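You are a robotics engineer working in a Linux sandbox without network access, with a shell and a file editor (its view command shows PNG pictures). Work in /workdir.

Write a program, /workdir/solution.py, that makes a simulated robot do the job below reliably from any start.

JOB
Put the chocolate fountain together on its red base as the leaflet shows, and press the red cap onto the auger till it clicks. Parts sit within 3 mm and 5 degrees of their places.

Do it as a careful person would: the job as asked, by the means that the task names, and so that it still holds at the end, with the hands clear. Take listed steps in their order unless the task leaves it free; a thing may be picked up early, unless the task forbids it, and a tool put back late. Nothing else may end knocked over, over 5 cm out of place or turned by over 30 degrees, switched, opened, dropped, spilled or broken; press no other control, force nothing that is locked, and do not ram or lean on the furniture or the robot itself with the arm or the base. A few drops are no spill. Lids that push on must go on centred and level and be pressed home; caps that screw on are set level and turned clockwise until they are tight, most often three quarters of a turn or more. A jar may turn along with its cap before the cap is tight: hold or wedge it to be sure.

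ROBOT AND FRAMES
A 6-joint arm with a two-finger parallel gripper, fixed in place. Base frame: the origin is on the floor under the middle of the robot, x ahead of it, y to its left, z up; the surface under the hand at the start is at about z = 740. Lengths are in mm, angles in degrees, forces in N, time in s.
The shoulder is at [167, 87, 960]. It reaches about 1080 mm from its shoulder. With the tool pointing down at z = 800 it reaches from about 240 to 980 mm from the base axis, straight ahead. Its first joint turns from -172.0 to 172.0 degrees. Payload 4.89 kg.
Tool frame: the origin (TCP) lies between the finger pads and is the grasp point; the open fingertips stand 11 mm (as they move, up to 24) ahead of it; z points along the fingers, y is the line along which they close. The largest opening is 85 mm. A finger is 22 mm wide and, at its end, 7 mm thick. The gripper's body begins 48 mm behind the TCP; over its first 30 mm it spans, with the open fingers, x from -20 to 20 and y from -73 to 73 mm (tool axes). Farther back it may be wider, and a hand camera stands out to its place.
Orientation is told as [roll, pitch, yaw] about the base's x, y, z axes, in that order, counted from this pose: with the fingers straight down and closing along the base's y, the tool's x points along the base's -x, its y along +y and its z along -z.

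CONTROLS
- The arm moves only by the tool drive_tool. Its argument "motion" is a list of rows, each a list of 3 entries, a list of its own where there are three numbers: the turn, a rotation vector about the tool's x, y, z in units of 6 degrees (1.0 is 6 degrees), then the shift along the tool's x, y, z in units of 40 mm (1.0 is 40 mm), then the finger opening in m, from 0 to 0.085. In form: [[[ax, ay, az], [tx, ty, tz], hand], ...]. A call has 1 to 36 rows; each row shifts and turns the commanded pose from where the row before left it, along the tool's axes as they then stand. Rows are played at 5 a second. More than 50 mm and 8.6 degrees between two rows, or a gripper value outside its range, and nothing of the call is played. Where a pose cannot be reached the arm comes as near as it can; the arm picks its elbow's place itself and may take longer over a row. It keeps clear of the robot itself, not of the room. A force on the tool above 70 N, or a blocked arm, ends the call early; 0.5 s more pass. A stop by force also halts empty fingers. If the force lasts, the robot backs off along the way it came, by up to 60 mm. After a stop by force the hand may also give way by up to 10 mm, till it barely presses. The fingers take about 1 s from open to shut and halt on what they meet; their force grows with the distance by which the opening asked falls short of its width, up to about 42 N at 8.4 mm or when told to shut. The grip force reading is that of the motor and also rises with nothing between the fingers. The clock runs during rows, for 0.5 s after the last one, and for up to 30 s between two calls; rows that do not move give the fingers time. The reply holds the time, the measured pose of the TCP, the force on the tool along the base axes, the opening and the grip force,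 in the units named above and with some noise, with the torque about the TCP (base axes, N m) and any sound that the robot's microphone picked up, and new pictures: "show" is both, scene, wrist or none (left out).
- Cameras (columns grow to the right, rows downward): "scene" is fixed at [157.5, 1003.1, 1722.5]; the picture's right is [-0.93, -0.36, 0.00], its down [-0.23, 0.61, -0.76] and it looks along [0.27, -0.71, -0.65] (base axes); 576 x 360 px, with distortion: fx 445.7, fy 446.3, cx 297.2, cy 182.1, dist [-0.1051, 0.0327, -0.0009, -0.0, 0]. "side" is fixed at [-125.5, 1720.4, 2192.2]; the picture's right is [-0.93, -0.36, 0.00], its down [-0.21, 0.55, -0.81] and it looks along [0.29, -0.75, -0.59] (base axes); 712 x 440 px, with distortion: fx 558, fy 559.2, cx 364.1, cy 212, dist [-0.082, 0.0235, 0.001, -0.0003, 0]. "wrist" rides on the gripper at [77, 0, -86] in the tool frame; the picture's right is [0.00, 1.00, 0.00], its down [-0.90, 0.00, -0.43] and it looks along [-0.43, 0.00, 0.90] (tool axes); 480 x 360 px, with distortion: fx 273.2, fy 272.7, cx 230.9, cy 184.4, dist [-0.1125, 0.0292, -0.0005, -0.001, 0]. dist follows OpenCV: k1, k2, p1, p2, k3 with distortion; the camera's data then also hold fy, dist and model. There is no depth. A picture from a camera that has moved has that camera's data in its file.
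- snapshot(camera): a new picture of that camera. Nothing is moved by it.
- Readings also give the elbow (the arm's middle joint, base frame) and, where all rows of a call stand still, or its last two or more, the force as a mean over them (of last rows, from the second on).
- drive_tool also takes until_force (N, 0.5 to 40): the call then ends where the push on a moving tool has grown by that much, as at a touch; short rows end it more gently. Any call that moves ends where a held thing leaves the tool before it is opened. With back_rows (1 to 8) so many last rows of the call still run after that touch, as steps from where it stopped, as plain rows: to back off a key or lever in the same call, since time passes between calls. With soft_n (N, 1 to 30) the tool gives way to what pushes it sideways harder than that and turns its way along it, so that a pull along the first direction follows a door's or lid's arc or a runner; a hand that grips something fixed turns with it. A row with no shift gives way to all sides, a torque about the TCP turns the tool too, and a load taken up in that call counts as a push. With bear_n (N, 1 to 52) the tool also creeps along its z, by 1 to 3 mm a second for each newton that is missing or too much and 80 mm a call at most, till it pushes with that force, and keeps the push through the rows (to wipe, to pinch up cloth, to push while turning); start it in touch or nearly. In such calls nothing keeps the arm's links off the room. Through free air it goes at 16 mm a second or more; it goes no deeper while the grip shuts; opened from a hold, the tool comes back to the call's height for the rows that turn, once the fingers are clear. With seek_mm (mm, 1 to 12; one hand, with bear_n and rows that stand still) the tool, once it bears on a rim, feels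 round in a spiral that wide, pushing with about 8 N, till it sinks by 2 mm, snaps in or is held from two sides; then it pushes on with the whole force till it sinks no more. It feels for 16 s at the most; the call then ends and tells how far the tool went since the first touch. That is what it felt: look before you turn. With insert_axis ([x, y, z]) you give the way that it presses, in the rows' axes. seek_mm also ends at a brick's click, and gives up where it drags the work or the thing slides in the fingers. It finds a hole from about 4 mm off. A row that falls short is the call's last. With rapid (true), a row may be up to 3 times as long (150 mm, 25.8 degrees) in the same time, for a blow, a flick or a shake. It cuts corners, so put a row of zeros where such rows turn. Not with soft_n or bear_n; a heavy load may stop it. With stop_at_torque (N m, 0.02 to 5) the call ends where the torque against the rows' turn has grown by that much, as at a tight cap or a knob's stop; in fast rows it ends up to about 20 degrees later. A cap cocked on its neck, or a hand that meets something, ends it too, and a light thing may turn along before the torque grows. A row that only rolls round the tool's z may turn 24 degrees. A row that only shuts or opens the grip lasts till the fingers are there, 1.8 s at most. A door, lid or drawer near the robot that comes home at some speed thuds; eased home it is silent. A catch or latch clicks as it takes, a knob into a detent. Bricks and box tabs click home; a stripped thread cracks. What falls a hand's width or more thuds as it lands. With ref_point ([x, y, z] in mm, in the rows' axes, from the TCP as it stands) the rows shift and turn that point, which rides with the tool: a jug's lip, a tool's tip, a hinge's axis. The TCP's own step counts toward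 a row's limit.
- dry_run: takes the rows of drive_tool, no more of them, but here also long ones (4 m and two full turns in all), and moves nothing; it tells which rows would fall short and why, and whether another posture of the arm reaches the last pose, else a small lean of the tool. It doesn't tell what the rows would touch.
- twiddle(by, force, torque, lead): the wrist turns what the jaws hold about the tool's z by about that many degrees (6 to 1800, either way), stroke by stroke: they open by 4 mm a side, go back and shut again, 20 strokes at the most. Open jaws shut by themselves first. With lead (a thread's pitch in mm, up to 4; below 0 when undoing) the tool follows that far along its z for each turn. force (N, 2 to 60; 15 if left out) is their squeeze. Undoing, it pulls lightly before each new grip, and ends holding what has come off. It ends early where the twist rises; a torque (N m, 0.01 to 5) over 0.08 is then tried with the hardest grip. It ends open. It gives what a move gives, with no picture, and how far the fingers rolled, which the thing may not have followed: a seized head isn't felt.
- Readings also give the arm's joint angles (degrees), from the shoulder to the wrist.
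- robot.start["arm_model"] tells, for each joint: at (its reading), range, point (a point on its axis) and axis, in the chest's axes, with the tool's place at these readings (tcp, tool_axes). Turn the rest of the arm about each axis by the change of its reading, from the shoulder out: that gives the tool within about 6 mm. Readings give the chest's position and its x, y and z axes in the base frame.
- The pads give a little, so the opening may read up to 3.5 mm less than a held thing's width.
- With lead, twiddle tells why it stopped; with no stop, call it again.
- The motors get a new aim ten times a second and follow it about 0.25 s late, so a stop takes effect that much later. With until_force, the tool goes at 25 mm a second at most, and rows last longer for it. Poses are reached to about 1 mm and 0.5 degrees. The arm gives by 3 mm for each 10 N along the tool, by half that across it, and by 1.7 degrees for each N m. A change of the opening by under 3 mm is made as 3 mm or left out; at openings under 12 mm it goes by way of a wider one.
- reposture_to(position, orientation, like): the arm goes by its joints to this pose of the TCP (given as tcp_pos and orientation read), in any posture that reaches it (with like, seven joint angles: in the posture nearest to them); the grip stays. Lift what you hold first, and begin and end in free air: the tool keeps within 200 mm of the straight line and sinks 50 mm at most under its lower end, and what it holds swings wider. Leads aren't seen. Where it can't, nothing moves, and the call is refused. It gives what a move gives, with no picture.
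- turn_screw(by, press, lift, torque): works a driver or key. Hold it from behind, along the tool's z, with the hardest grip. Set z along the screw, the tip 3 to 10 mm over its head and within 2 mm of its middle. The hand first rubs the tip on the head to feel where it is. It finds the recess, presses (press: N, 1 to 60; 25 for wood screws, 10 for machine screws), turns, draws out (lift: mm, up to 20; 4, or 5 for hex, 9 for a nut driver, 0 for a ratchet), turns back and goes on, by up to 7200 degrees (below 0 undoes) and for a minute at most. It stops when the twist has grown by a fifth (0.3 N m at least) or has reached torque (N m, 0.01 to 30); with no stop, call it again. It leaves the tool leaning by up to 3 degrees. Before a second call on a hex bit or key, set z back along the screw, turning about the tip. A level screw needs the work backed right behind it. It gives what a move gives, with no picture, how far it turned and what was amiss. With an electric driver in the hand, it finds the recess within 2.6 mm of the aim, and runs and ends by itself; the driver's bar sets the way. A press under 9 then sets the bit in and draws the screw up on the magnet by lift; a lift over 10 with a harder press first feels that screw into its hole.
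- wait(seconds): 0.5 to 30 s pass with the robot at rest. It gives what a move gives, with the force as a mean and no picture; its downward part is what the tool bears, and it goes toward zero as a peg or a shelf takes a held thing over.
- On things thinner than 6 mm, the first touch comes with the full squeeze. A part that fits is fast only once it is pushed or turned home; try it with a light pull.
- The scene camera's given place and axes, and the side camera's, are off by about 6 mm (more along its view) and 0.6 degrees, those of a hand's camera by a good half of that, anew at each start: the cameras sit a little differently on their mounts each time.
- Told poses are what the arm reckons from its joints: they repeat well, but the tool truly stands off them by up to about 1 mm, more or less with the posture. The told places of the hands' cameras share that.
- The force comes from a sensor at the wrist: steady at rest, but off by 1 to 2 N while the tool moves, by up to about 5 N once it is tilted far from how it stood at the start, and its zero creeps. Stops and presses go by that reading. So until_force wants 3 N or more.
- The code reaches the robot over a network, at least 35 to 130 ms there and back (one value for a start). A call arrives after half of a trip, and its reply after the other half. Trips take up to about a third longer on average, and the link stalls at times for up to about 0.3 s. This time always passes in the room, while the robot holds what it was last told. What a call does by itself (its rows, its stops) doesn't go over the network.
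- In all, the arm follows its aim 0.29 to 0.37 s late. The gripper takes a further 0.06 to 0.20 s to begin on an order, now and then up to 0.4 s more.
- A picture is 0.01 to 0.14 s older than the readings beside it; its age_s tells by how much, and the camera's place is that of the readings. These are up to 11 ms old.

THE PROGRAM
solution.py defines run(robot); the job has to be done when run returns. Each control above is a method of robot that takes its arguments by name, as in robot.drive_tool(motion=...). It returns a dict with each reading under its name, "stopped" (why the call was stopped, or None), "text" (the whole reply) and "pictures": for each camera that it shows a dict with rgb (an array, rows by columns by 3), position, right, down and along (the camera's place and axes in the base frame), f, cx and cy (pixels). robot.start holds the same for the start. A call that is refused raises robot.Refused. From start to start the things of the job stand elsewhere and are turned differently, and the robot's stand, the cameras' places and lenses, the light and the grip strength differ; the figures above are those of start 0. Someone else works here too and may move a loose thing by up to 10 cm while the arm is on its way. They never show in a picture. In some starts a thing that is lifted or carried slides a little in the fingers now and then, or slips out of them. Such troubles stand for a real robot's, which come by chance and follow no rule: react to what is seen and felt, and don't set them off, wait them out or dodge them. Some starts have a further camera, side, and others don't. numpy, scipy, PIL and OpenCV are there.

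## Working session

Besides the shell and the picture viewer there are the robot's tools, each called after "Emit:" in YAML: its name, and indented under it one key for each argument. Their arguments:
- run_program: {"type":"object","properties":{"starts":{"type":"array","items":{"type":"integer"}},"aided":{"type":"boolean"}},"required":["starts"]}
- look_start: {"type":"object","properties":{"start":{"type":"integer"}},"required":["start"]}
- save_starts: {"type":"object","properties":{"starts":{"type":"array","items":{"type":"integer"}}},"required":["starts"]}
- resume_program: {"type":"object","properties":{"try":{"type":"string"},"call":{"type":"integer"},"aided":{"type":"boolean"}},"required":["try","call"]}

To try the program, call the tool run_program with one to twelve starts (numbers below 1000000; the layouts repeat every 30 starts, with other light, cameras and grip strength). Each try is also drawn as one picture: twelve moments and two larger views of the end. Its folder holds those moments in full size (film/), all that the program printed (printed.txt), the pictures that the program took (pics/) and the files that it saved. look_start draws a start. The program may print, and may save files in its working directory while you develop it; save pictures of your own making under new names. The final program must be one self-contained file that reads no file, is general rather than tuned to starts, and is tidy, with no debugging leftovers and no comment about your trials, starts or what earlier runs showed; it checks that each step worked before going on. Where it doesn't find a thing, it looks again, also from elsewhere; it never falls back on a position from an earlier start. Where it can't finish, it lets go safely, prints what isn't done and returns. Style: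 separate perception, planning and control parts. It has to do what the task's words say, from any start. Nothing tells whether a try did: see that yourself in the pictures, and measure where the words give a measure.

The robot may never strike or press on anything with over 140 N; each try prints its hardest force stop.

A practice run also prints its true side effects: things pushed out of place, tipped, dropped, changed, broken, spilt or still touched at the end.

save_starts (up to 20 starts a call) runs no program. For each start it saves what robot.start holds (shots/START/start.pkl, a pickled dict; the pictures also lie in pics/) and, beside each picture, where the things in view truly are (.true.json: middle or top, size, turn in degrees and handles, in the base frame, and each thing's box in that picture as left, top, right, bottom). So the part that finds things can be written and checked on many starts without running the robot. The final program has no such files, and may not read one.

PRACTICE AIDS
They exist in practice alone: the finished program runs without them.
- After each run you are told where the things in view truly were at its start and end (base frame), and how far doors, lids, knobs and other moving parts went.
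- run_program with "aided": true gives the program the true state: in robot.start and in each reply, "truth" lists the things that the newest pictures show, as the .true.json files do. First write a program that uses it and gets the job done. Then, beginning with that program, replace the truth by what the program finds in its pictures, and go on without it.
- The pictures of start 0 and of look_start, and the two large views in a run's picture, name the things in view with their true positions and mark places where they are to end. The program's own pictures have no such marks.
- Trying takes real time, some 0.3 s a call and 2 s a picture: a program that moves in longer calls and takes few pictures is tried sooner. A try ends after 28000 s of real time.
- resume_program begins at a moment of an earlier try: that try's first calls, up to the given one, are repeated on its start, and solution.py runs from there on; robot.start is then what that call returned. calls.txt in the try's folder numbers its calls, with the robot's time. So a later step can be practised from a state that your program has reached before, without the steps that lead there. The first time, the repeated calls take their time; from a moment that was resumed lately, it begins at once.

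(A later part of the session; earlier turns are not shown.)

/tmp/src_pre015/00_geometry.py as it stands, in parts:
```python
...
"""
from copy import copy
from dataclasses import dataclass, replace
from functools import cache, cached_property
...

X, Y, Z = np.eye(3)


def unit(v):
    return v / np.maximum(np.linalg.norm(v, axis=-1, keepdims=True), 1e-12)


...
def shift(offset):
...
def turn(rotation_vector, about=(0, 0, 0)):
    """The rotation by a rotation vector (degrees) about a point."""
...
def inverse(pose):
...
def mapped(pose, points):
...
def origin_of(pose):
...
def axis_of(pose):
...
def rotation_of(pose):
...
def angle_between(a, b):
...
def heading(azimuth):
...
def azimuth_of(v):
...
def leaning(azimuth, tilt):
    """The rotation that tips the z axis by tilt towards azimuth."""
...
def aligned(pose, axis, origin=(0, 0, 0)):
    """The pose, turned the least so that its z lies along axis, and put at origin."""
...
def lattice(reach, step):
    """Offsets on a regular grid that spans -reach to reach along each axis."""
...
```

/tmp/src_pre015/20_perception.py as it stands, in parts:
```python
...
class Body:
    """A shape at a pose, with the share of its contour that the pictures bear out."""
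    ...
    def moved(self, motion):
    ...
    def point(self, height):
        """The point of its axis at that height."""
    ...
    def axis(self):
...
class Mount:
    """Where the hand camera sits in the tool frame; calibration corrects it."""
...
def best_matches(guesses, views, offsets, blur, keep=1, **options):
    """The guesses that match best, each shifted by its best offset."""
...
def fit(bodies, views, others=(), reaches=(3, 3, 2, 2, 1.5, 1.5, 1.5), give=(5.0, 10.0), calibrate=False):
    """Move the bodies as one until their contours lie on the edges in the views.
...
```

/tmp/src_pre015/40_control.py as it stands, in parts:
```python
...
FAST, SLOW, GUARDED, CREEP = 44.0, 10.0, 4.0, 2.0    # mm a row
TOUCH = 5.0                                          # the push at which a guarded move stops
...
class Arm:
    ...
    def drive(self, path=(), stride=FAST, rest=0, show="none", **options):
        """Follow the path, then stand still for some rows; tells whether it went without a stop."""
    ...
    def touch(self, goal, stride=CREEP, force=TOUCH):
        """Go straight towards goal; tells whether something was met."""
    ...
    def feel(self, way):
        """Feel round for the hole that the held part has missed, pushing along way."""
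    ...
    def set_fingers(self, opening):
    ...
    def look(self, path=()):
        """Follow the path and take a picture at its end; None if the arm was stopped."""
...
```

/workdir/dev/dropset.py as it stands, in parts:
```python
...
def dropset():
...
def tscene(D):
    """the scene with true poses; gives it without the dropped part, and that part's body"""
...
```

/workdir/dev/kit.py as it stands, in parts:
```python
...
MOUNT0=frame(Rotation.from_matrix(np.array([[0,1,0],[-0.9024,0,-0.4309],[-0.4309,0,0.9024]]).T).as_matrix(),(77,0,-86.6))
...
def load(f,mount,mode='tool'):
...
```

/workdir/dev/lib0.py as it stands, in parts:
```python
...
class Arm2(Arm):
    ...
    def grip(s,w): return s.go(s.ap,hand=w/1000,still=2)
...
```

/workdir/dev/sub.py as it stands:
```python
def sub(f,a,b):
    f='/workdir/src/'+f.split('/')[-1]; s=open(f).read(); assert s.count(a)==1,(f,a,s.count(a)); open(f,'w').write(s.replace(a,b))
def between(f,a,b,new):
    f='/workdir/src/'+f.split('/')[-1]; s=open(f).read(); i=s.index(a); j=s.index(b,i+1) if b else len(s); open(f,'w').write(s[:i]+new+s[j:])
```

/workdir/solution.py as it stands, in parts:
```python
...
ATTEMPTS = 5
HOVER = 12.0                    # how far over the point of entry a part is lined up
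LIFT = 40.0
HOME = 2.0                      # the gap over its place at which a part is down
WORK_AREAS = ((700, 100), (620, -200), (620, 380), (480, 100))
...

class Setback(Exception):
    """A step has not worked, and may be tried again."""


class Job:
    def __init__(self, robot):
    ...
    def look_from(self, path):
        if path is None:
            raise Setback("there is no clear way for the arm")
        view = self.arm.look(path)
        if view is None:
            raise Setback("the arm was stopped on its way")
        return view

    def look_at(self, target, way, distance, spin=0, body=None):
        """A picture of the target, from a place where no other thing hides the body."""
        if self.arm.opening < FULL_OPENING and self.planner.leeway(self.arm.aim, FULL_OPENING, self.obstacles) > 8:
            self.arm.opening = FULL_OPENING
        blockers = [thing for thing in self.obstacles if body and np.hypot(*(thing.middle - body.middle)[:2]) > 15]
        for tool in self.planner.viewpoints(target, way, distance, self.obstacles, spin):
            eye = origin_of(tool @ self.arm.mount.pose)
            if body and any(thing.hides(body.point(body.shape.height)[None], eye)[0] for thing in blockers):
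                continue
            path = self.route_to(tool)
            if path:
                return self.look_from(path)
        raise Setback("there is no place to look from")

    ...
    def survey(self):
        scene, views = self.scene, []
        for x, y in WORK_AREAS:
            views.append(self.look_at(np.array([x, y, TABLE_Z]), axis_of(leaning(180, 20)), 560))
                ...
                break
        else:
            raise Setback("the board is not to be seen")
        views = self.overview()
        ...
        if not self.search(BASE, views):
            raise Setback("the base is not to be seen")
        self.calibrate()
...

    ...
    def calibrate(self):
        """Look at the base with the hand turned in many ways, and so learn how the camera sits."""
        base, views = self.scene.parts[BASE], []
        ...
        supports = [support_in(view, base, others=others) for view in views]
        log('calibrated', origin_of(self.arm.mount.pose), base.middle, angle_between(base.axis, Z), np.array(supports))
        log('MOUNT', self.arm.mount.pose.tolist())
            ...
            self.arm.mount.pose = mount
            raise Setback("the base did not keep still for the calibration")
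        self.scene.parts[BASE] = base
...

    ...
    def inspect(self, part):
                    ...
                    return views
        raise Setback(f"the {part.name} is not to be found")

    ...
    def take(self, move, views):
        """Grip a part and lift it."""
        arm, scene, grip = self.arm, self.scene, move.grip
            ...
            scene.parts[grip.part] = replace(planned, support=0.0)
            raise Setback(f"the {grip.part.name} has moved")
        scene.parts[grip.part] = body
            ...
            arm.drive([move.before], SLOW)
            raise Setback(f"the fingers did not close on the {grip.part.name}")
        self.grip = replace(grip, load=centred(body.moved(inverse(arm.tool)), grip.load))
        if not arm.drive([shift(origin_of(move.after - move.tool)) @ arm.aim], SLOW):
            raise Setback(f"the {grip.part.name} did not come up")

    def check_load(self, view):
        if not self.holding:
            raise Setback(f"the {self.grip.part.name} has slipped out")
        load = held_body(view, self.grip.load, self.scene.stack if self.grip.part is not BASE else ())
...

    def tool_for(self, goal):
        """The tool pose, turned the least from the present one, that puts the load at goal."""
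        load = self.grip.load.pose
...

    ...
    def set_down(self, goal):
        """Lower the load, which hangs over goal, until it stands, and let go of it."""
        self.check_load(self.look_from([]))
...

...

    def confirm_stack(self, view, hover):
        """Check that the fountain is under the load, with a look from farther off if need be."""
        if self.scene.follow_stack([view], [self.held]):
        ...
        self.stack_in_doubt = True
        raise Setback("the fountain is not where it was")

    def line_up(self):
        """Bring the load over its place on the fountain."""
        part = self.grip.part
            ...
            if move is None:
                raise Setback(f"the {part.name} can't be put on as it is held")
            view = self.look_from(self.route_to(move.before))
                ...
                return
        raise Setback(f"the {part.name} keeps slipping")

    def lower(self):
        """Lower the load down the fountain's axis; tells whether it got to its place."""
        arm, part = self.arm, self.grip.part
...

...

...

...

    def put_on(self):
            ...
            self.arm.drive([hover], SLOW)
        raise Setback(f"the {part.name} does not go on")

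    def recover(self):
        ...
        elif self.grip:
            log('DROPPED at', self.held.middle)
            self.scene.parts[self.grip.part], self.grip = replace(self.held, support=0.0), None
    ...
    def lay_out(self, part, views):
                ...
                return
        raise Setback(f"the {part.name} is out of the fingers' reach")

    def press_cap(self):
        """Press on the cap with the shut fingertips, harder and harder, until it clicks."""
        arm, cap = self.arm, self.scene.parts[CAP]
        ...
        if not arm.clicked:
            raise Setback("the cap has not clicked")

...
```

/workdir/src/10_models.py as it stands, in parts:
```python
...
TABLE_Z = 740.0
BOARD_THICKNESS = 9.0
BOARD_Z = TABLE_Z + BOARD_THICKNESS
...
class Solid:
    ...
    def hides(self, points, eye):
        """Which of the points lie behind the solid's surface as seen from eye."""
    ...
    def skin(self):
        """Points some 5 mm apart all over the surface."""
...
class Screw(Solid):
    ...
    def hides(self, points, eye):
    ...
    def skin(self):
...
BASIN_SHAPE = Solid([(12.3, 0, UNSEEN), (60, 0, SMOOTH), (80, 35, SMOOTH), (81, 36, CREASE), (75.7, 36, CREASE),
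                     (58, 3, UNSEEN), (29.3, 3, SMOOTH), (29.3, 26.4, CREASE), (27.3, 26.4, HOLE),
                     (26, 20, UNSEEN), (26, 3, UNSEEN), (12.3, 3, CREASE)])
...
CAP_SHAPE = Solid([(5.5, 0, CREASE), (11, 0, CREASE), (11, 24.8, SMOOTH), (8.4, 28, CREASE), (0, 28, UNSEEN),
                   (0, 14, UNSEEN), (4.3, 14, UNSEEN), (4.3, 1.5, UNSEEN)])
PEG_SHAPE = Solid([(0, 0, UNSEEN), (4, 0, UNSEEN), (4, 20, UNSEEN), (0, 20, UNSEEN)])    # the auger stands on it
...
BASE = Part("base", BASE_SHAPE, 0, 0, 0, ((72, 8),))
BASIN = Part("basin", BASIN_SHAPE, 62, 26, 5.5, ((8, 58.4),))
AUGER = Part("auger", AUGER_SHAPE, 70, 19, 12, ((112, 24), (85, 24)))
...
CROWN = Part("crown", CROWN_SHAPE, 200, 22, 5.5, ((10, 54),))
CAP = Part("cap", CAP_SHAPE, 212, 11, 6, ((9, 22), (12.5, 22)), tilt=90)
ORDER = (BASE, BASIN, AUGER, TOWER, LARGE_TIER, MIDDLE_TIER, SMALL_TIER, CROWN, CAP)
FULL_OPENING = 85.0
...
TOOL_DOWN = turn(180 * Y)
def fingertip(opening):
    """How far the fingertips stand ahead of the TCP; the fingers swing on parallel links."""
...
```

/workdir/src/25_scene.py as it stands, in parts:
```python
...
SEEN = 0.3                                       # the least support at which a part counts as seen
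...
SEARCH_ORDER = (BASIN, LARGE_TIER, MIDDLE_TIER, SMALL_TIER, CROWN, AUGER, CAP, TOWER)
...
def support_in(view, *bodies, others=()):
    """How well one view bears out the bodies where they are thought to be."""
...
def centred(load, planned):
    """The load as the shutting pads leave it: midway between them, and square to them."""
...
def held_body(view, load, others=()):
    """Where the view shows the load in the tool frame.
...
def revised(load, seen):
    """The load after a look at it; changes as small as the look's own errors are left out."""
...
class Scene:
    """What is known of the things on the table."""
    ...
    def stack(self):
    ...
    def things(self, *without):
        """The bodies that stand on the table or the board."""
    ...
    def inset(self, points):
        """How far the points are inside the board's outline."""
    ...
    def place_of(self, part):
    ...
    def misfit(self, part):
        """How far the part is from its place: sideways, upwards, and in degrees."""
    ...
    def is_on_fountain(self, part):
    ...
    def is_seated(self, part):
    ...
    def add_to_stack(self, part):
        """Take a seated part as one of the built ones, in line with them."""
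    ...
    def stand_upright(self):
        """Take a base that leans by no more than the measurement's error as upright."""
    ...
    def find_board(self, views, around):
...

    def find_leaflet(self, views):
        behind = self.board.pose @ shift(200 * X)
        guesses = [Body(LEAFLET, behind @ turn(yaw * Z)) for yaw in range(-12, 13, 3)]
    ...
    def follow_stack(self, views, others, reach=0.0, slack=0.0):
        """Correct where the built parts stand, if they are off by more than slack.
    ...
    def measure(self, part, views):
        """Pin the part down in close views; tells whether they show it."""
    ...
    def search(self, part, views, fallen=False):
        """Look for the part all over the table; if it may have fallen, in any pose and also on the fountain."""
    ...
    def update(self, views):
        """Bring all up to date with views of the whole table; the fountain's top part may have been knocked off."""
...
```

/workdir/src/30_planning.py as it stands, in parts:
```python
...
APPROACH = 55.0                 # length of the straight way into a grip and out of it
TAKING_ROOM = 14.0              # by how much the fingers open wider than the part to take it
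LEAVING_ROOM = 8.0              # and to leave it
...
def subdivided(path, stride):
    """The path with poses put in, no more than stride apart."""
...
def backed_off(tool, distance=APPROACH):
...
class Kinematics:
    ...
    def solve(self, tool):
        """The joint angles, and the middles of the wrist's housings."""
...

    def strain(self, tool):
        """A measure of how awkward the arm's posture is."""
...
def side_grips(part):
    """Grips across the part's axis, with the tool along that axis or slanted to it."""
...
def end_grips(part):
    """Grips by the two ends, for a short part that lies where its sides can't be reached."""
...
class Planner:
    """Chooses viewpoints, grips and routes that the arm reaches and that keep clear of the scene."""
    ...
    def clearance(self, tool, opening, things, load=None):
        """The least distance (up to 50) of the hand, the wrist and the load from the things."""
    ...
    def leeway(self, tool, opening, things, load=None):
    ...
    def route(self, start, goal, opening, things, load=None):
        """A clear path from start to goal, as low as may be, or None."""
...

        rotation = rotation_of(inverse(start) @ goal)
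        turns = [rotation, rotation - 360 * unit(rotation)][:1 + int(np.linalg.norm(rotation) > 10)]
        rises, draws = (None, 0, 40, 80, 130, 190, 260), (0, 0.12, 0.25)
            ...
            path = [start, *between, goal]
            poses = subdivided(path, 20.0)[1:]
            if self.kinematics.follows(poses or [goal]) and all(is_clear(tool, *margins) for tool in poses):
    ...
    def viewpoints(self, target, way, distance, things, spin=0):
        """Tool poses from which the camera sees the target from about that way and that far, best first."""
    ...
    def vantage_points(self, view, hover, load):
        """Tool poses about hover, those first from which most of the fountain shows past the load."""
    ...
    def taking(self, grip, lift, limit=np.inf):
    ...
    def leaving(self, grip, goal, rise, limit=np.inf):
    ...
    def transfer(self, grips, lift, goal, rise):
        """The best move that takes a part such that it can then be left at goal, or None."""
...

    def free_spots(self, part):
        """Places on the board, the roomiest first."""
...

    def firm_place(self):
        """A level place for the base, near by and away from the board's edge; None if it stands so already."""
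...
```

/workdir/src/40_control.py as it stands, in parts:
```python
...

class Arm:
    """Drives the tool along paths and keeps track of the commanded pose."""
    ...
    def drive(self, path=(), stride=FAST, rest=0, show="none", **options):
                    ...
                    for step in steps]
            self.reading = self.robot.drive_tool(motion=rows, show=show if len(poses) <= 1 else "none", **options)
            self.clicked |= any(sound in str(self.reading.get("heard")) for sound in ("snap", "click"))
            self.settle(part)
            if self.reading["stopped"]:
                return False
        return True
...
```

```bash
cd /workdir && grep -v MOUNT runs/014_start208/log.txt | tail -24 | head -12 | cut -c1-200; ls runs/014_start208 | tr '\n' ' ' | cut -c1-600; cat dev/plankit.py; cat dev/t_grasp.py
```

```text
   #114 331.1 12  [847.3, 63.9, 1061.2] [-1.1, -0.1, 4.0] F [-0.4, 0.6, -0.2] w 85.3  
   #115 334.2 12  [843.9, -242.5, 1060.7] [3.7, 0.5, -14.4] F [-0.2, 0.3, -0.3] w 85.3  
DROPVIEWS crown {'name': 'fountain crown', 'centre': [742.0, 18.0, 760.0], 'size': [54.0, 54.0, 22.0], 'yaw': 87.0, 'tilt': 0, 'foot_top_z': [749.0, 771.0]}
   #116 338.5 18  [909.9, -28.4, 843.1] [6.6, -8.9, 87.5] F [0.0, -1.5, -0.6] w 85.3  
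   #117 343.5 21  [901.4, -48.3, 845.9] [0.6, -20.8, -42.9] F [-0.1, 2.4, 1.4] w 85.3  
inspect cap [899.85 -49.52 760.16] [ 0.78 -0.63  0.01] [0.58 0.58] moved [ 0.51 -1.72  0.97]
   #118 350.5 27  [903.6, -53.3, 831.8] [-0.1, 0.6, 141.1] F [-0.3, 0.1, -0.2] w 35.9  
pre-grasp 0.62 [-0.03  0.05  0.12] slant [1. 0. 0.] 2.28
   #119 354.1 14 {'until_force': 5.0} [903.7, -53.5, 776.8] [-0.1, 0.5, 141.1] F [0.1, 0.0, 0.4] w 35.9  
   #120 355.8 3  [903.7, -53.5, 777.0] [-0.1, 0.5, 141.1] F [0.0, 0.1, 0.6] w 21.6  
   #121 357.2 4  [903.7, -53.3, 817.4] [-0.1, 0.6, 141.1] F [-0.1, 0.1, -0.3] w 21.6  
Traceback (most recent call last):
calls.txt drop043.pkl drop067.pkl drop083.pkl drop099.pkl drop115.pkl film film.png log.txt p001.pkl p002.pkl p003.pkl p004.pkl p005.pkl p006.pkl p007.pkl p008.pkl p009.pkl p010.pkl p011.pkl p012.pkl p013.pkl p014.pkl p015.pkl p016.pkl p020.pkl p021.pkl p022.pkl p026.pkl p027.pkl p028.pkl p029.pkl p030.pkl p036.pkl p037.pkl p038.pkl p039.pkl p040.pkl p041.pkl p042.pkl p043.pkl p044.pkl p045.pkl p046.pkl p052.pkl p053.pkl p054.pkl p060.pkl p061.pkl p062.pkl p063.pkl p064.pkl p065.pkl p066.pkl p067.pkl p068.pkl p069.pkl p070.pkl p076.pkl p077.pkl p078.pkl p079.pkl p080.pkl p081.pkl p082.pkl p083
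exec(open('/workdir/dev/kit.py').read())
st=pickle.load(open('shots/7/start.pkl','rb')); K=Kinematics(st)
def true_scene(s):
    T=truth(s); sc=Scene(); t=T['dark draining board']; sc.board=Body(BOARD,shift((*t['centre'][:2],740))@turn(Z*(t['yaw']+90)))
    t=T['fountain leaflet']; sc.leaflet=Body(LEAFLET,shift((*t['centre'][:2],TABLE_Z))@turn(Z*(t['yaw']+90))@shift(-96*X))
    for k,p in KEY.items():
        t=T[TN[k]]; sc.parts[p]=Body(p.shape,shift(t['centre'])@leaning(0 if k=='tw' else 180,0 if k=='base' else t['tilt'])@shift(-p.shape.middle))
    return sc
exec(open('/workdir/dev/dropset.py').read())
S=dropset()[int(sys.argv[1])::2]
for D in S:
    sc,pl=pscene(D); p=D['part']; t0=time.time(); goal=sc.place_of(p); rise=goal.axis*(p.entry+HOVER)
    m=pl.transfer(side_grips(p),LIFT*Z,goal,rise); how='direct'
    if not m:
        how='none'
        for spot in pl.free_spots(p)[:60:20]:
            g=Body(p.shape,shift(spot)@(leaning(0,90)@shift(-p.shape.middle-11*X) if p is CAP else np.eye(4)))
            m=pl.transfer([*side_grips(p),*(end_grips(p) if p is CAP else ())],LIFT*Z,g,LIFT*Z)
            if m: how='layout'; break
    tilt=angle_between(sc.parts[p].axis,Z)
    if tilt>10 or how!='direct': print(D['run'][9:],SHORT[p].ljust(3),'%3d'%tilt,how,m and ('slant %d cost %.1f'%(angle_between(m.grip.load.axis,-Z),m.cost)),'%.0fs'%(time.time()-t0),flush=True)
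```

```bash
cd /workdir && sed -i 's/sc.leaflet=Body(LEAFLET,D\[.leaflet.\]) if D\[.leaflet.\] is not None else None/sc.fixtures={LEAFLET:Body(LEAFLET,D["leaflet"])} if D["leaflet"] is not None else {}/' dev/dropset.py && sed -i 's/sc.leaflet=/sc.fixtures[LEAFLET]=/' dev/plankit.py && cat > /tmp/t1.py <<'EOF'
exec(open('/workdir/dev/dropset.py').read())
D=[D for D in dropset() if D['run']=='014_start208'][-1]
sc,tb=tscene(D); sc.parts[CROWN]=tb
pl=Planner(pickle.load(open(f"/workdir/shots/{208%30}/start.pkl",'rb')),sc,Mount(MOUNT0))
sc.parts[CAP]=Body(CAP_SHAPE,aligned(np.eye(4),unit(np.array([0.78,-0.63,0.01])),[899.85,-49.52,760.16])@shift(-CAP_SHAPE.middle))
goal=sc.place_of(CAP); rise=goal.axis*(CAP.entry+12)
m=pl.transfer(side_grips(CAP),40*Z,goal,rise); l=pl.leaving(m.grip,goal,rise)
print(pl.kinematics.solve(m.after)[0],pl.kinematics.solve(l.before)[0], pl.kinematics.limits.T)
t0=time.time();print(pl.route(m.after,l.before,22,sc.things(CAP),m.grip.load) is not None,time.time()-t0)
print(pl.leeway(m.after,22,sc.things(CAP),m.grip.load),pl.leeway(l.before,22,sc.things(CAP),m.grip.load))
for t in subdivided([m.after,l.before],40): print(pl.kinematics.solve(t)[0])
EOF
python /tmp/t1.py
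```

```text
[ -12.63   58.33   50.19  109.03   90.25 -153.7 ] [-29.23  37.31  82.32  29.63  26.36  -0.  ] [[-165.  -90.   16.   24.   20. -169.]
 [ 165.  107.  156.  253.  160.  169.]]
False 0.7834017276763916
[34.54 40.26] [ 50.   192.98]
[ -12.63   58.33   50.19  109.03   90.25 -153.7 ]
[ -13.52   52.83   60.78  118.64   86.4  -159.7 ]
[ -14.6    48.38   69.46  126.9    82.01 -165.61]
[ -15.87   44.7    76.81  134.07   77.12 -171.45]
[ -17.3    41.66   83.12  140.25   71.77 -177.25]
[-18.86  39.18  88.55 145.45  66.02 176.92]
[-20.53  37.2   93.2  149.67  59.95 170.97]
[-22.23  35.65  97.15 152.8   53.64 164.78]
[-23.92  34.46 100.44 154.69  47.2  158.17]
[-25.53  33.53 103.12 155.05  40.75 150.87]
[-27.    32.72 105.23 153.41  34.44 142.43]
[-28.27  31.83 106.76 148.88  28.45 132.13]
[-29.29  30.64 107.53 140.    23.09 118.81]
[-30.04  29.15 106.94 124.57  18.82 100.82]
[-30.48  28.17 103.84 101.47  16.37  77.3 ]
[-30.61  29.22  98.    75.19  16.34  51.39]
[-30.43  31.97  91.6   53.56  18.54  29.  ]
[-29.97  34.9   86.36  38.98  22.12  12.28]
[-29.23  37.31  82.32  29.63  26.36  -0.  ]
```

```bash
cd /workdir && python - <<'EOF'
exec(open('/workdir/dev/sub.py').read())
f='30_planning.py'
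sub(f,'''    def strain(self, tool):''','''    def attitudes(self, start, goal, shares):
        """The tool's axes at those shares of the way, if the joints turn evenly from start to goal."""
        first, last = self.solve(start)[0], self.solve(goal)[0]
        for share in shares:
            pan, lean, bend, nod, swing, roll = first + share * (last - first)
            yield (turn(pan * Z) @ turn((lean + bend - nod) * Y) @ turn((180 - swing) * X) @ turn((roll + 180) * Z)
                   @ turn(0 * X))[:3, :3]

    def strain(self, tool):''')
EOF
cat > /tmp/t2.py <<'EOF'
exec(open('/workdir/dev/plankit.py').read())
t=shift((600,100,1000))@turn((10,20,30))@TOOL_DOWN
pan,lean,bend,nod,swing,roll=K.solve(t)[0]; print(K.solve(t)[0])
for a,b,c,s1,s2 in product((0,90,180,270),(0,90,180,270),(0,90,180,270),(1,-1),(1,-1)):
  for s0 in (1,-1):
    R=turn(pan*Z)@turn((s0*(lean+bend-nod)+a)*Y)@turn((s1*swing+b)*X)@turn((s2*roll+c)*Z)
    if np.abs(R-t)[:3,:3].max()<1e-6: print(s0,a,s1,b,s2,c)
EOF
python /tmp/t2.py; cat dev/t_plan.py
```

```text
[ -4.76  20.35  83.94  82.32  87.52 -35.63]
1 0 -1 270 1 180
1 180 1 270 1 0
exec(open('/workdir/dev/plankit.py').read())
for s in map(int,sys.argv[1:]):
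    sc=true_scene(s); sc.clutter=0; st=pickle.load(open(f'shots/{s}/start.pkl','rb')); P=Planner(st,sc,Mount(MOUNT0.copy()))
    g=P.firm_place(); print(s,'inset %.0f'%sc.inset(origin_of(sc.parts[BASE].pose)),g and ('->%.0f'%sc.inset(origin_of(g.pose))),end=' ')
    if g: sc.parts[BASE]=g
    T=truth(s); t=T['auger cap']; sc.parts[CAP]=Body(CAP_SHAPE,shift(t['centre'])@leaning(t['yaw'],90)@shift(-14*Z))
    for p in ORDER[1:]:
        t0=time.time(); goal=sc.place_of(p); rise=Z*(p.entry+HOVER); m=P.transfer(side_grips(p),LIFT*Z,goal,rise)
        if m:
            l=P.leaving(m.grip,goal,rise); r=P.route(m.after,l.before,m.grip.width,sc.things(p),m.grip.load)
            print('| %s %.0f c%.1f/%.1f %s %.0fs'%(p.name[:3],angle_between(m.grip.load.axis,-Z),m.cost,l.cost,'' if r else 'NOROUTE',time.time()-t0),end='')
        else: print('| %s NONE %.0fs'%(p.name[:3],time.time()-t0),end='')
        sc.parts[p]=goal
    print(flush=True)
```

```bash
cd /workdir && python - <<'EOF'
exec(open('/workdir/dev/sub.py').read())
f='30_planning.py'
between(f,'    def attitudes(','    def strain(','''    def attitudes(self, start, goal, count):
        """How the tool is turned at so many points from start to goal, if the joints turn evenly."""
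        return [turn(pan * Z) @ turn((lean + bend - nod) * Y) @ turn((90 - swing) * X) @ TOOL_DOWN @ turn(roll * Z)
                for pan, lean, bend, nod, swing, roll in np.linspace(self.solve(start)[0], self.solve(goal)[0], count)]

''')
between(f,'        rotation = rotation_of(inverse(start) @ goal)\n        turns','            poses = subdivided(path, 20.0)','''        attitudes = self.kinematics.attitudes(start, goal, 4)
        rises, draws = (None, 0, 40, 80, 130, 190, 260), (0, 0.12, 0.25)
        for margins, rise, draw in product(((0.15, 30), (0, 30), (0, 8)), rises, draws):
            above = [origin_of(tool) * (1 - draw, 1 - draw, 1) for tool in (start, goal)]
            if rise is not None:
                above = [np.array([x, y, max(start[2, 3], goal[2, 3]) + rise]) for x, y, _ in above]
            path = [start, *(shift(point) @ axes for point, axes in zip(np.linspace(*above, 4), attitudes)), goal]
''')
EOF
python /tmp/t1.py | head -4
cat >> src/zz.tmp <<'EOF'
EOF
rm src/zz.tmp
cat > src/50_job.py <<'EOF'


class Pilot:
    """Takes the hand, and what it holds, about by clear ways."""

    def __init__(self, arm, scene, planner):
        self.arm, self.scene, self.planner, self.grip = arm, scene, planner, None

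    @property
    def obstacles(self):
        return self.scene.things(self.grip.part) if self.grip else self.scene.things()

    def route_to(self, tool, opening=None):
        load, width = (self.grip.load, self.grip.width) if self.grip else (None, opening or self.arm.opening)
        return self.planner.route(self.arm.aim, tool, width, self.obstacles, load)

    def look_from(self, path):
        if path is None:
            raise Setback("there is no clear way for the arm")
        view = self.arm.look(path)
        if view is None:
            raise Setback("the arm was stopped on its way")
        return view

    def look_at(self, target, way, distance, spin=0, body=None):
        """A picture of the target, if possible from a place where no other thing hides the body."""
        if self.planner.clearance(self.arm.aim, FULL_OPENING, self.obstacles) > 8:
            self.arm.opening = FULL_OPENING
        others = [thing for thing in self.obstacles if body and np.hypot(*(thing.middle - body.middle)[:2]) > 15]
        for blockers in (others, []):
            for tool in self.planner.viewpoints(target, way, distance, self.obstacles, spin):
                eye = origin_of(tool @ self.arm.mount.pose)
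                if not any(thing.hides(body.point(body.shape.height)[None], eye)[0] for thing in blockers):
                    path = self.route_to(tool)
                    if path:
                        return self.look_from(path)
        raise Setback("there is no place to look from")


# ======================================================================================
# The job: looking
# ======================================================================================

WORK_AREAS = ((700, 100), (620, -200), (620, 380), (480, 100))
# Looks at the board: the place on it, and the bearing and slant of the camera from there.
OVERVIEW = tuple((ahead, side * aside, 180, 14) for ahead, side in ((-70, 1), (110, -1)) for aside in (-290, 0, 290))
WIDE_VIEW = ((-200, -430, 135, 25), (-200, -140, 90, 25), (-200, 140, 270, 25), (-200, 430, 225, 25),
             (140, 480, 240, 25), (160, 160, 120, 35), (160, -160, 240, 35), (140, -480, 120, 25))
# Looks at the base: the bearing and slant of the camera, and the twist of the hand.
CALIBRATION_LOOKS = ((180, 30, 0), (110, 25, 70), (30, 12, 135), (0, 0, 0), (250, 28, -70), (200, 10, -135))


class Surveyor:
    """Takes the pictures by which the scene is learnt and kept up to date."""

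    def __init__(self, pilot):
        self.pilot, self.scene = pilot, pilot.scene
        self.last_seen = {}    # where the parts were that have gone since
        self.misses = 0        # how many close looks in a row have not shown their part

    def overview(self, looks):
        board = self.scene.board.pose
        return [self.pilot.look_at(mapped(board, np.array([ahead, aside, 0])), axis_of(leaning(bearing, slant)), 420)
                for ahead, aside, bearing, slant in looks]

    def views_round(self, point, bearings, slant, distance):
        return [self.pilot.look_at(point, axis_of(leaning(azimuth_of(point) + bearing, slant)), distance)
                for bearing in bearings]

    def close_views(self, body):
        """Two pictures from close by; after a miss they are taken from other sides."""
        home = heading(azimuth_of(body.middle) + (180, 130, 230)[self.misses % 3])
        if abs(body.axis[2]) < 0.3:
            ways = [Z + side * body.axis + 0.3 * home * bool(self.misses) for side in (0.7, -0.7)]
        else:
            middle = unit(Z + body.axis * np.sign(body.axis[2]) + 0.4 * home)
            ways = [middle + side * np.cross(Z, home) for side in (0.42, -0.42)]
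        ways.sort(key=lambda way: -way @ (origin_of(self.pilot.arm.aim) - body.middle))
        return [self.pilot.look_at(body.middle, unit(way), 150 + 1.2 * body.extent, body=body) for way in ways]

    def survey(self):
        """Find the board, the leaflet and the parts."""
        scene, views = self.scene, []
        for x, y in WORK_AREAS:
            views += self.views_round(np.array([x, y, TABLE_Z]), [180], 20, 560)
            if scene.find_board(views, (x, y)):
                break
        else:
            raise Setback("the board is not to be seen")
        views = []
        for looks in (OVERVIEW, WIDE_VIEW):
            if BASE not in scene.parts:
                views += self.overview(looks)
                scene.find_furniture(views)
                scene.search(BASE, views)
        if BASE not in scene.parts:
            raise Setback("the base is not to be seen")
        self.calibrate()
        scene.find_furniture(views)
        for part in SEARCH_ORDER:
            scene.search(part, views)
        if AUGER in scene.parts:
            scene.fixtures[PEG_SHAPE] = Body(PEG_SHAPE, scene.parts[AUGER].pose)
        if len(scene.parts) < len(ORDER):
            scene.update(views + self.overview(WIDE_VIEW))
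        scene.clutter = 0.0

    def calibrate(self):
        """Look at the base with the hand turned in many ways, and so learn how the camera sits."""
        scene, mount = self.scene, self.pilot.arm.mount
        base, told = scene.parts[BASE], mount.pose
        views = [self.pilot.look_at(base.point(60), axis_of(leaning(azimuth_of(base.middle) + bearing, slant)), 270, twist)
                 for bearing, slant, twist in CALIBRATION_LOOKS]
        others = scene.things(BASE)
        rough = best_matches([base], views, lattice((9, 9, 9), 3.0), 3.0)
        base = fit(rough, views, others, reaches=(10, 8, 6, 4, 4, 3, 2, 2, 1.5, 1.5), calibrate=True)[0]
        supports = [support_in(view, base, others=others) for view in views]
        log('calibrated', origin_of(mount.pose), base.middle, angle_between(base.axis, Z), np.array(supports))
        log('MOUNT', mount.pose.tolist())
        if min(supports) < SEEN:
            mount.pose = told
            del scene.parts[BASE]
            raise Setback("the base did not keep still for the calibration")
        scene.parts[BASE] = base
        scene.stand_upright()

    def lose(self, part, place):
        """Note that the part is no longer at the place where it was."""
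        self.last_seen[part] = place
        if part is not BASE:
            del self.scene.parts[part]

    def inspect(self, part):
        """Measure the part from close by; gives the views."""
        if part not in self.scene.parts:
            self.misses += 1
            raise Setback(f"the {part.name} is not to be found")
        views = self.close_views(self.scene.parts[part])
        if not self.scene.measure(part, views):
            self.misses += 1
            self.lose(part, self.scene.parts[part].middle)
            raise Setback(f"the {part.name} is not where it was")
        self.misses = 0
        self.last_seen.pop(part, None)
        return views

    def take_stock(self):
        """Look over the table anew, and after repeated misses from more sides."""
        scene, views = self.scene, []
        scene.clutter = max((part.shape.height for part in ORDER if part not in scene.parts), default=0.0)
        for place in self.last_seen.values():
            views += self.views_round(np.array([*place[:2], BOARD_Z]), (120, 240), 20, 380)
        views += self.overview(OVERVIEW)
        if self.misses > 1:
            views += self.overview(WIDE_VIEW) + self.views_round(scene.stack[0].point(90), (90, 180, 270), 50, 330)
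        scene.update(views)
        scene.clutter = 0.0
        scene.follow_stack(self.close_views(scene.stack[-1]), scene.things(*scene.built), reach=6)


# ======================================================================================
# The job: handling
# ======================================================================================

HOME = 2.0    # the gap over its place at which a part is down


class Fitter:
    """Takes the parts, and puts them on the fountain or back on the board."""

    def __init__(self, pilot, surveyor):
        self.pilot, self.surveyor = pilot, surveyor
        self.arm, self.scene, self.planner = pilot.arm, pilot.scene, pilot.planner

    @property
    def grip(self):
        return self.pilot.grip

    @property
    def holding(self):
        return abs(self.arm.width - self.grip.width) < 4

    @property
    def held(self):
        return self.grip.load.moved(self.arm.tool)

    def take(self, move, views):
        """Grip a part and lift it."""
        arm, scene, grip = self.arm, self.scene, move.grip
        planned, others = scene.parts[grip.part], scene.things(grip.part)
        path = self.pilot.route_to(move.before, max(arm.opening, grip.width + TAKING_ROOM))
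        arm.opening = grip.width + TAKING_ROOM
        view = self.pilot.look_from(path)
        body = fit([planned], [*views, view], others)[0]
        support = support_in(view, body, others=others)
        log('pre-grasp', support, body.middle - planned.middle, 'slant', grip.load.axis, move.cost)
        if support < min(0.8 * SEEN, 0.6 * planned.support):
            self.surveyor.lose(grip.part, planned.middle)
            raise Setback(f"the {grip.part.name} has moved")
        scene.parts[grip.part] = body
        tool = shift(body.middle - planned.middle) @ move.tool
        arm.touch(tool, GUARDED)
        if np.linalg.norm(origin_of(arm.tool - tool)) < 3:
            arm.set_fingers(0)
        if arm.opening or abs(arm.width - grip.width) > 3:
            arm.set_fingers(grip.width + TAKING_ROOM)
            arm.drive([move.before], SLOW)
            raise Setback(f"the fingers did not close on the {grip.part.name}")
        self.pilot.grip = replace(grip, load=centred(body.moved(inverse(arm.tool)), grip.load))
        if not arm.drive([shift(origin_of(move.after - move.tool)) @ arm.aim], SLOW):
            raise Setback(f"the {grip.part.name} did not come up")

    def check_load(self, view):
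        if not self.holding:
            raise Setback(f"the {self.grip.part.name} has slipped out")
        load = held_body(view, self.grip.load, self.scene.stack if self.grip.part is not BASE else ())
        log('load', load.support, load.middle - self.grip.load.middle, angle_between(load.axis, self.grip.load.axis), 'used', revised(self.grip.load, load).middle - self.grip.load.middle)
        self.pilot.grip = replace(self.grip, load=revised(self.grip.load, load))

    def tool_for(self, goal):
        """The tool pose, turned the least from the present one, that puts the load at goal."""
        load = self.grip.load.pose
        return aligned(self.arm.aim @ load, goal.axis, origin_of(goal.pose)) @ inverse(load)

    def release(self, body):
        arm, grip = self.arm, self.grip
        arm.set_fingers(grip.width + LEAVING_ROOM)
        self.scene.parts[grip.part], self.pilot.grip = body, None
        arm.drive([backed_off(arm.aim)], SLOW)

    def set_down(self, goal):
        """Lower the load, which hangs over goal, until it stands, and let go of it."""
        self.check_load(self.pilot.look_from([]))
        tool = self.tool_for(goal)
        if not self.arm.drive([shift(max(self.held.middle[2] - goal.middle[2], HOVER) * Z) @ tool], SLOW):
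            raise Setback("the arm was stopped on its way")
        self.arm.touch(shift(-12 * Z) @ tool, GUARDED)
        self.release(replace(self.held, shape=self.grip.part.shape))

    def carry_to(self, goals):
        """Set the load down at the first of the goals that it can be brought to."""
        for goal in goals:
            move = self.planner.leaving(self.grip, goal, LIFT * Z)
            path = move and self.pilot.route_to(move.before)
            if path:
                self.pilot.look_from(path)
                return self.set_down(goal)
        raise Setback(f"there is no place for the {self.grip.part.name}")

    def free_hand(self):
        """Put back what is still held, or note where it has slipped out."""
        self.arm.drive(rest=3)
        part = self.grip.part
        if not self.holding:
            log('DROPPED at', self.held.middle)
            self.surveyor.lose(part, self.held.middle)
            self.pilot.grip = None
        elif part is BASE:
            self.set_down(self.scene.parts[BASE])
        else:
            home = self.scene.parts[part]
            stood_free = self.scene.misfit(part)[0] > BASIN_SHAPE.radius and home.axis[2] > 0.9
            self.carry_to([home] * stood_free + list(self.planner.resting_places(part)))

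    def confirm_stack(self, view, hover):
        """Check that the fountain is under the load, with a look from farther off if need be."""
        if self.scene.follow_stack([view], [self.held], slack=1.8):
            return
        path = next(filter(None, map(self.pilot.route_to, self.planner.vantage_points(view, hover, self.grip.load))), None)
        if not self.scene.follow_stack([self.pilot.look_from(path)], [self.held], reach=6, slack=1.8):
            raise Setback("the fountain is not where it was")

    def line_up(self):
        """Bring the load over its place on the fountain."""
        part = self.grip.part
        for attempt in range(4):
            goal = self.scene.place_of(part)
            rise = goal.axis * (part.entry + HOVER)
            move = self.planner.leaving(self.grip, goal, rise)
            if move is None:
                raise Setback(f"the {part.name} can't be put on as it is held")
            view = self.pilot.look_from(self.pilot.route_to(move.before))
            self.check_load(view)
            if attempt == 0:
                self.confirm_stack(view, move.before)
            hover = shift(rise) @ self.tool_for(self.scene.place_of(part))
            off = inverse(self.arm.aim) @ hover
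            log('hover', move.cost, origin_of(off), rotation_of(off))
            if np.linalg.norm(origin_of(off)) < 8 and np.linalg.norm(rotation_of(off)) < 4:
                self.arm.drive([hover], SLOW)
                return
        raise Setback(f"the {part.name} keeps slipping")

    def lower(self):
        """Lower the load down the fountain's axis; tells whether it got to its place."""
        arm, part = self.arm, self.grip.part
        goal = self.scene.place_of(part)

        def gap():
            return (origin_of(self.held.pose) - origin_of(goal.pose)) @ goal.axis

        def push(force):
            arm.touch(shift(-(gap() + 4 + force / 2) * goal.axis) @ arm.aim, GUARDED, force)
            if not self.holding:
                raise Setback(f"the {part.name} has slipped out")
            log('gap', gap())
            return gap()

        if push(TOUCH) < HOME or push(2 * TOUCH) < part.guided:
            return True
        self.check_load(self.pilot.look_from([]))
        if gap() < part.guided:
            return True
        arm.feel(-goal.axis)
        return push(TOUCH) < part.guided

    def put_on(self):
        part = self.grip.part
        for _ in range(3):
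            self.line_up()
            hover, self.arm.clicked = self.arm.aim, False
            if self.lower():
                return self.release(self.scene.place_of(part))
            self.arm.drive([hover], SLOW)
        raise Setback(f"the {part.name} does not go on")

    def press_cap(self):
        """Press on the cap with the shut fingertips, harder and harder, until it clicks."""
        arm, cap = self.arm, self.scene.parts[CAP]
        top = cap.point(CAP_SHAPE.height + fingertip(0))
        tool = aligned(turn(azimuth_of(top) * Z) @ TOOL_DOWN, -cap.axis, top)
        path = self.pilot.route_to(backed_off(tool, 30))
        arm.opening = 0
        if not self.scene.follow_stack([self.pilot.look_from(path)], [], slack=np.inf):
            raise Setback("the fountain is not where it was")
        if arm.touch(backed_off(tool, -8), CREEP):
            for force in (15, 25, 35, 44, 52):
                if not arm.clicked:
                    arm.drive(rest=8, bear_n=force)
        arm.drive([backed_off(tool, 60)], SLOW)
        if not arm.clicked:
            raise Setback("the cap has not clicked")


# ======================================================================================
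# The job: its steps
# ======================================================================================

SETBACKS = 6    # after so many in one step the job is given up
ROUNDS = 10     # and after so many goes at one step


class Job:
    def __init__(self, robot):
        self.arm, self.scene = Arm(robot), Scene()
        self.planner = Planner(robot.start, self.scene, self.arm.mount)
        self.pilot = Pilot(self.arm, self.scene, self.planner)
        self.surveyor = Surveyor(self.pilot)
        self.fitter = Fitter(self.pilot, self.surveyor)
        self.surveyed = self.in_doubt = self.checked = False
        self.nudges = 0

    def survey(self):
        self.surveyor.survey()
        self.surveyed = True

    def level_base(self):
        """Stand the base, which is perched on the board's edge, firmly on the board."""
        views = self.surveyor.inspect(BASE)
        self.scene.stand_upright()
        goal = self.planner.firm_place()
        move = goal and self.planner.taking(next(side_grips(BASE)), HOVER * Z)
        self.nudges += 1
        if move:
            log('LEVEL', origin_of(goal.pose), self.scene.inset(origin_of(self.scene.parts[BASE].pose)), self.scene.inset(origin_of(goal.pose)))
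            self.fitter.take(move, views)
            self.fitter.set_down(goal)
            self.surveyor.inspect(BASE)
            self.scene.stand_upright()

    def install(self):
        """Look at the next part: count it in if it is in its place, else bring it there."""
        scene, part = self.scene, self.scene.next_part
        views = self.surveyor.inspect(part)
        log('misfit', part.name, np.array(scene.misfit(part)))
        if scene.is_seated(part):
            return scene.add_to_stack(part)
        move = self.planner.installing(part)
        if move:
            self.fitter.take(move, views)
            return self.fitter.put_on()
        move, goal = self.planner.laying_out(part)
        if not move:
            raise Setback(f"the {part.name} is out of the fingers' reach")
        log('LAY OUT', goal.middle, goal.axis)
        self.fitter.take(move, views)
        self.fitter.carry_to([goal])

    def check(self):
        """See that the fountain stands with the cap on it, and take the hand away."""
        self.surveyor.misses = 0
        views = self.surveyor.close_views(self.scene.parts[CAP])
        if not (self.scene.measure(CAP, views) and self.scene.is_seated(CAP)):
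            self.scene.built.pop()
            raise Setback("the cap is not in its place")
        log('final', np.array(self.scene.misfit(CAP)))
        self.checked = True

    def next_step(self):
        """What is to be done next, in words and as a function; None when the job is done."""
        part = self.scene.next_part
        if not self.surveyed:
            return "finding the parts", self.survey
        if part is BASIN and self.nudges < 3 and self.planner.firm_place():
            return "standing the base level", self.level_base
        if part:
            return f"putting on the {part.name}", self.install
        if not self.arm.clicked:
            return "pressing the cap home", self.fitter.press_cap
        return None if self.checked else ("checking the fountain", self.check)

    def recover(self):
        """After a setback: get the hand free, and see how things stand."""
        if self.pilot.grip:
            self.fitter.free_hand()
        if self.surveyed:
            self.surveyor.take_stock()
        self.in_doubt = False

    def give_up(self, task, reason):
        """Let go safely, and tell what is left."""
        for way_out in (self.fitter.free_hand, self.fitter.let_go):
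            with suppress(Setback):
                if self.pilot.grip:
                    way_out()
        left = [part.name for part in ORDER if part not in self.scene.built]
        print(f"Not done: gave up {task}, as {reason}. Not in place: {', '.join(left) or 'nothing'}.",
              "" if self.arm.clicked and not left else "The cap is not pressed home.")

    def run(self):
        rounds, setbacks, reason = Counter(), Counter(), "it does not stay so"
        while step := self.next_step():
            task, work = step
            if rounds[task] == ROUNDS or setbacks[task] == SETBACKS:
                return self.give_up(task, reason)
            try:
                if self.in_doubt:
                    self.recover()
                else:
                    rounds[task] += 1
                    work()
            except Setback as setback:
                log('SETBACK', setback)
                self.in_doubt, reason = True, setback
                setbacks[task] += 1
        print("The fountain is put together, and its cap has clicked home.")


def run(robot):
    Job(robot).run()
EOF
python - <<'EOF'
exec(open('/workdir/dev/sub.py').read())
sub('00_geometry.py','from copy import copy\n','from collections import Counter\nfrom contextlib import suppress\nfrom copy import copy\n')
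sub('40_control.py','''class Arm:''','''class Setback(Exception):
    """A step has not worked, and may be tried again."""


class Arm:''')
sub('40_control.py','''            self.reading = self.robot.drive_tool(motion=rows, show=show if len(poses) <= 1 else "none", **options)
''','''            try:
                self.reading = self.robot.drive_tool(motion=rows, show=show if len(poses) <= 1 else "none", **options)
            except self.robot.Refused as refusal:
                raise Setback(f"a move was refused ({refusal})") from refusal
''')
sub('50_job.py','''    def confirm_stack(self''','''    def let_go(self):
        """As a last resort, lower the load where it is until it rests on something, and open the fingers."""
        self.arm.touch(shift((TABLE_Z - self.held.skin[:, 2].min()) * Z) @ self.arm.aim, GUARDED)
        self.release(self.held)

    def confirm_stack(self''')
between('25_scene.py','    def find_leaflet(','        behind =','''    def find_furniture(self, views):
        """Pin down the board, and find the leaflet behind it."""
        self.find_board(views, self.board.middle)
''')
f='30_planning.py'
sub(f,'''TAKING_ROOM = ''','''HOVER = 12.0                    # how far over the point of entry a part is lined up
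LIFT = 40.0                     # how far a part is lifted straight off its place
TAKING_ROOM = ''')
between(f,'    def free_spots(','    def firm_place(','''    def installing(self, part):
        """The best move that takes the part such that it can be put on, or None."""
        goal = self.scene.place_of(part)
        rise = goal.axis * (part.entry + HOVER)
        return self.transfer(side_grips(part), self.lift_of(part), goal, rise)

    def lift_of(self, part):
        """The straight way by which the part comes clear."""
        if self.scene.is_on_fountain(part):
            return self.scene.place_of(part).axis * max(part.entry + HOVER - self.scene.misfit(part)[1], HOVER)
        return LIFT * Z

    def free_spots(self, part):
        """Places on the board, well apart, the roomiest first."""
        spots = mapped(self.scene.board.pose, lattice((80, 300, 0), 20.0) + BOARD_THICKNESS * Z)
        others = np.concatenate([thing.skin[::5] for thing in self.scene.things(part)])
        room = np.linalg.norm((spots[:, None] - others)[..., :2], axis=2).min(1)
        way = np.linalg.norm(spots - self.scene.parts[part].middle, axis=1)
        return spots[np.argsort(way / 10 - np.minimum(room, 120))][:60:20]

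    def resting_places(self, part):
        """Where and how the part may be left on the board."""
        for spot in self.free_spots(part):
            if part in (CAP, AUGER):
                for azimuth in (90, 270, 0, 180):
                    yield Body(part.shape, shift(spot + part.shape.radius * Z) @ leaning(azimuth_of(spot) + azimuth, 90)
                               @ shift(-part.shape.middle))
            else:
                yield Body(part.shape, shift(spot))

    def laying_out(self, part):
        """A move that takes a part which can't be put on from where it lies, and a better place for it."""
        grips = [*side_grips(part), *(end_grips(part) if part is CAP else ())]
        for goal in self.resting_places(part):
            move = self.transfer(grips, self.lift_of(part), goal, LIFT * Z)
            if move:
                return move, goal
        return None, None

''')
sub('00_geometry.py','''X, Y, Z = np.eye(3)
''','''X, Y, Z = np.eye(3)


def log(*a):
    pass
''')
EOF
sed -i 's/rise=Z\*(p.entry+HOVER); m=P.transfer(side_grips(p),LIFT\*Z,goal,rise)/rise=Z*(p.entry+HOVER); m=P.installing(p)/; s/for s in map(int,sys.argv\[1:\]):/for s in list(map(int,sys.argv[2:] or range(30)))[int(sys.argv[1])::2]:/' dev/t_plan.py; time dev/par.sh dev/t_plan.py | cut -c1-230
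```

```text
[ -12.63   58.33   50.19  109.03   90.25 -153.7 ] [-29.23  37.31  82.32  29.63  26.36  -0.  ] [[-165.  -90.   16.   24.   20. -169.]
 [ 165.  107.  156.  253.  160.  169.]]
True 0.06867241859436035
[34.54 40.26] [ 50.   192.98]
Traceback (most recent call last):
  File "/workdir/dev/t_plan.py", line 3, in <module>
    sc=true_scene(s); sc.clutter=0; st=pickle.load(open(f'shots/{s}/start.pkl','rb')); P=Planner(st,sc,Mount(MOUNT0.copy()))
  File "<string>", line 4, in true_scene
KeyError: 'dark draining board'
Traceback (most recent call last):
  File "/workdir/dev/t_plan.py", line 3, in <module>
    sc=true_scene(s); sc.clutter=0; st=pickle.load(open(f'shots/{s}/start.pkl','rb')); P=Planner(st,sc,Mount(MOUNT0.copy()))
  File "<string>", line 5, in true_scene
KeyError: 'fountain leaflet'
real	0m0.722s
user	0m0.913s
sys	0m0.087s
```

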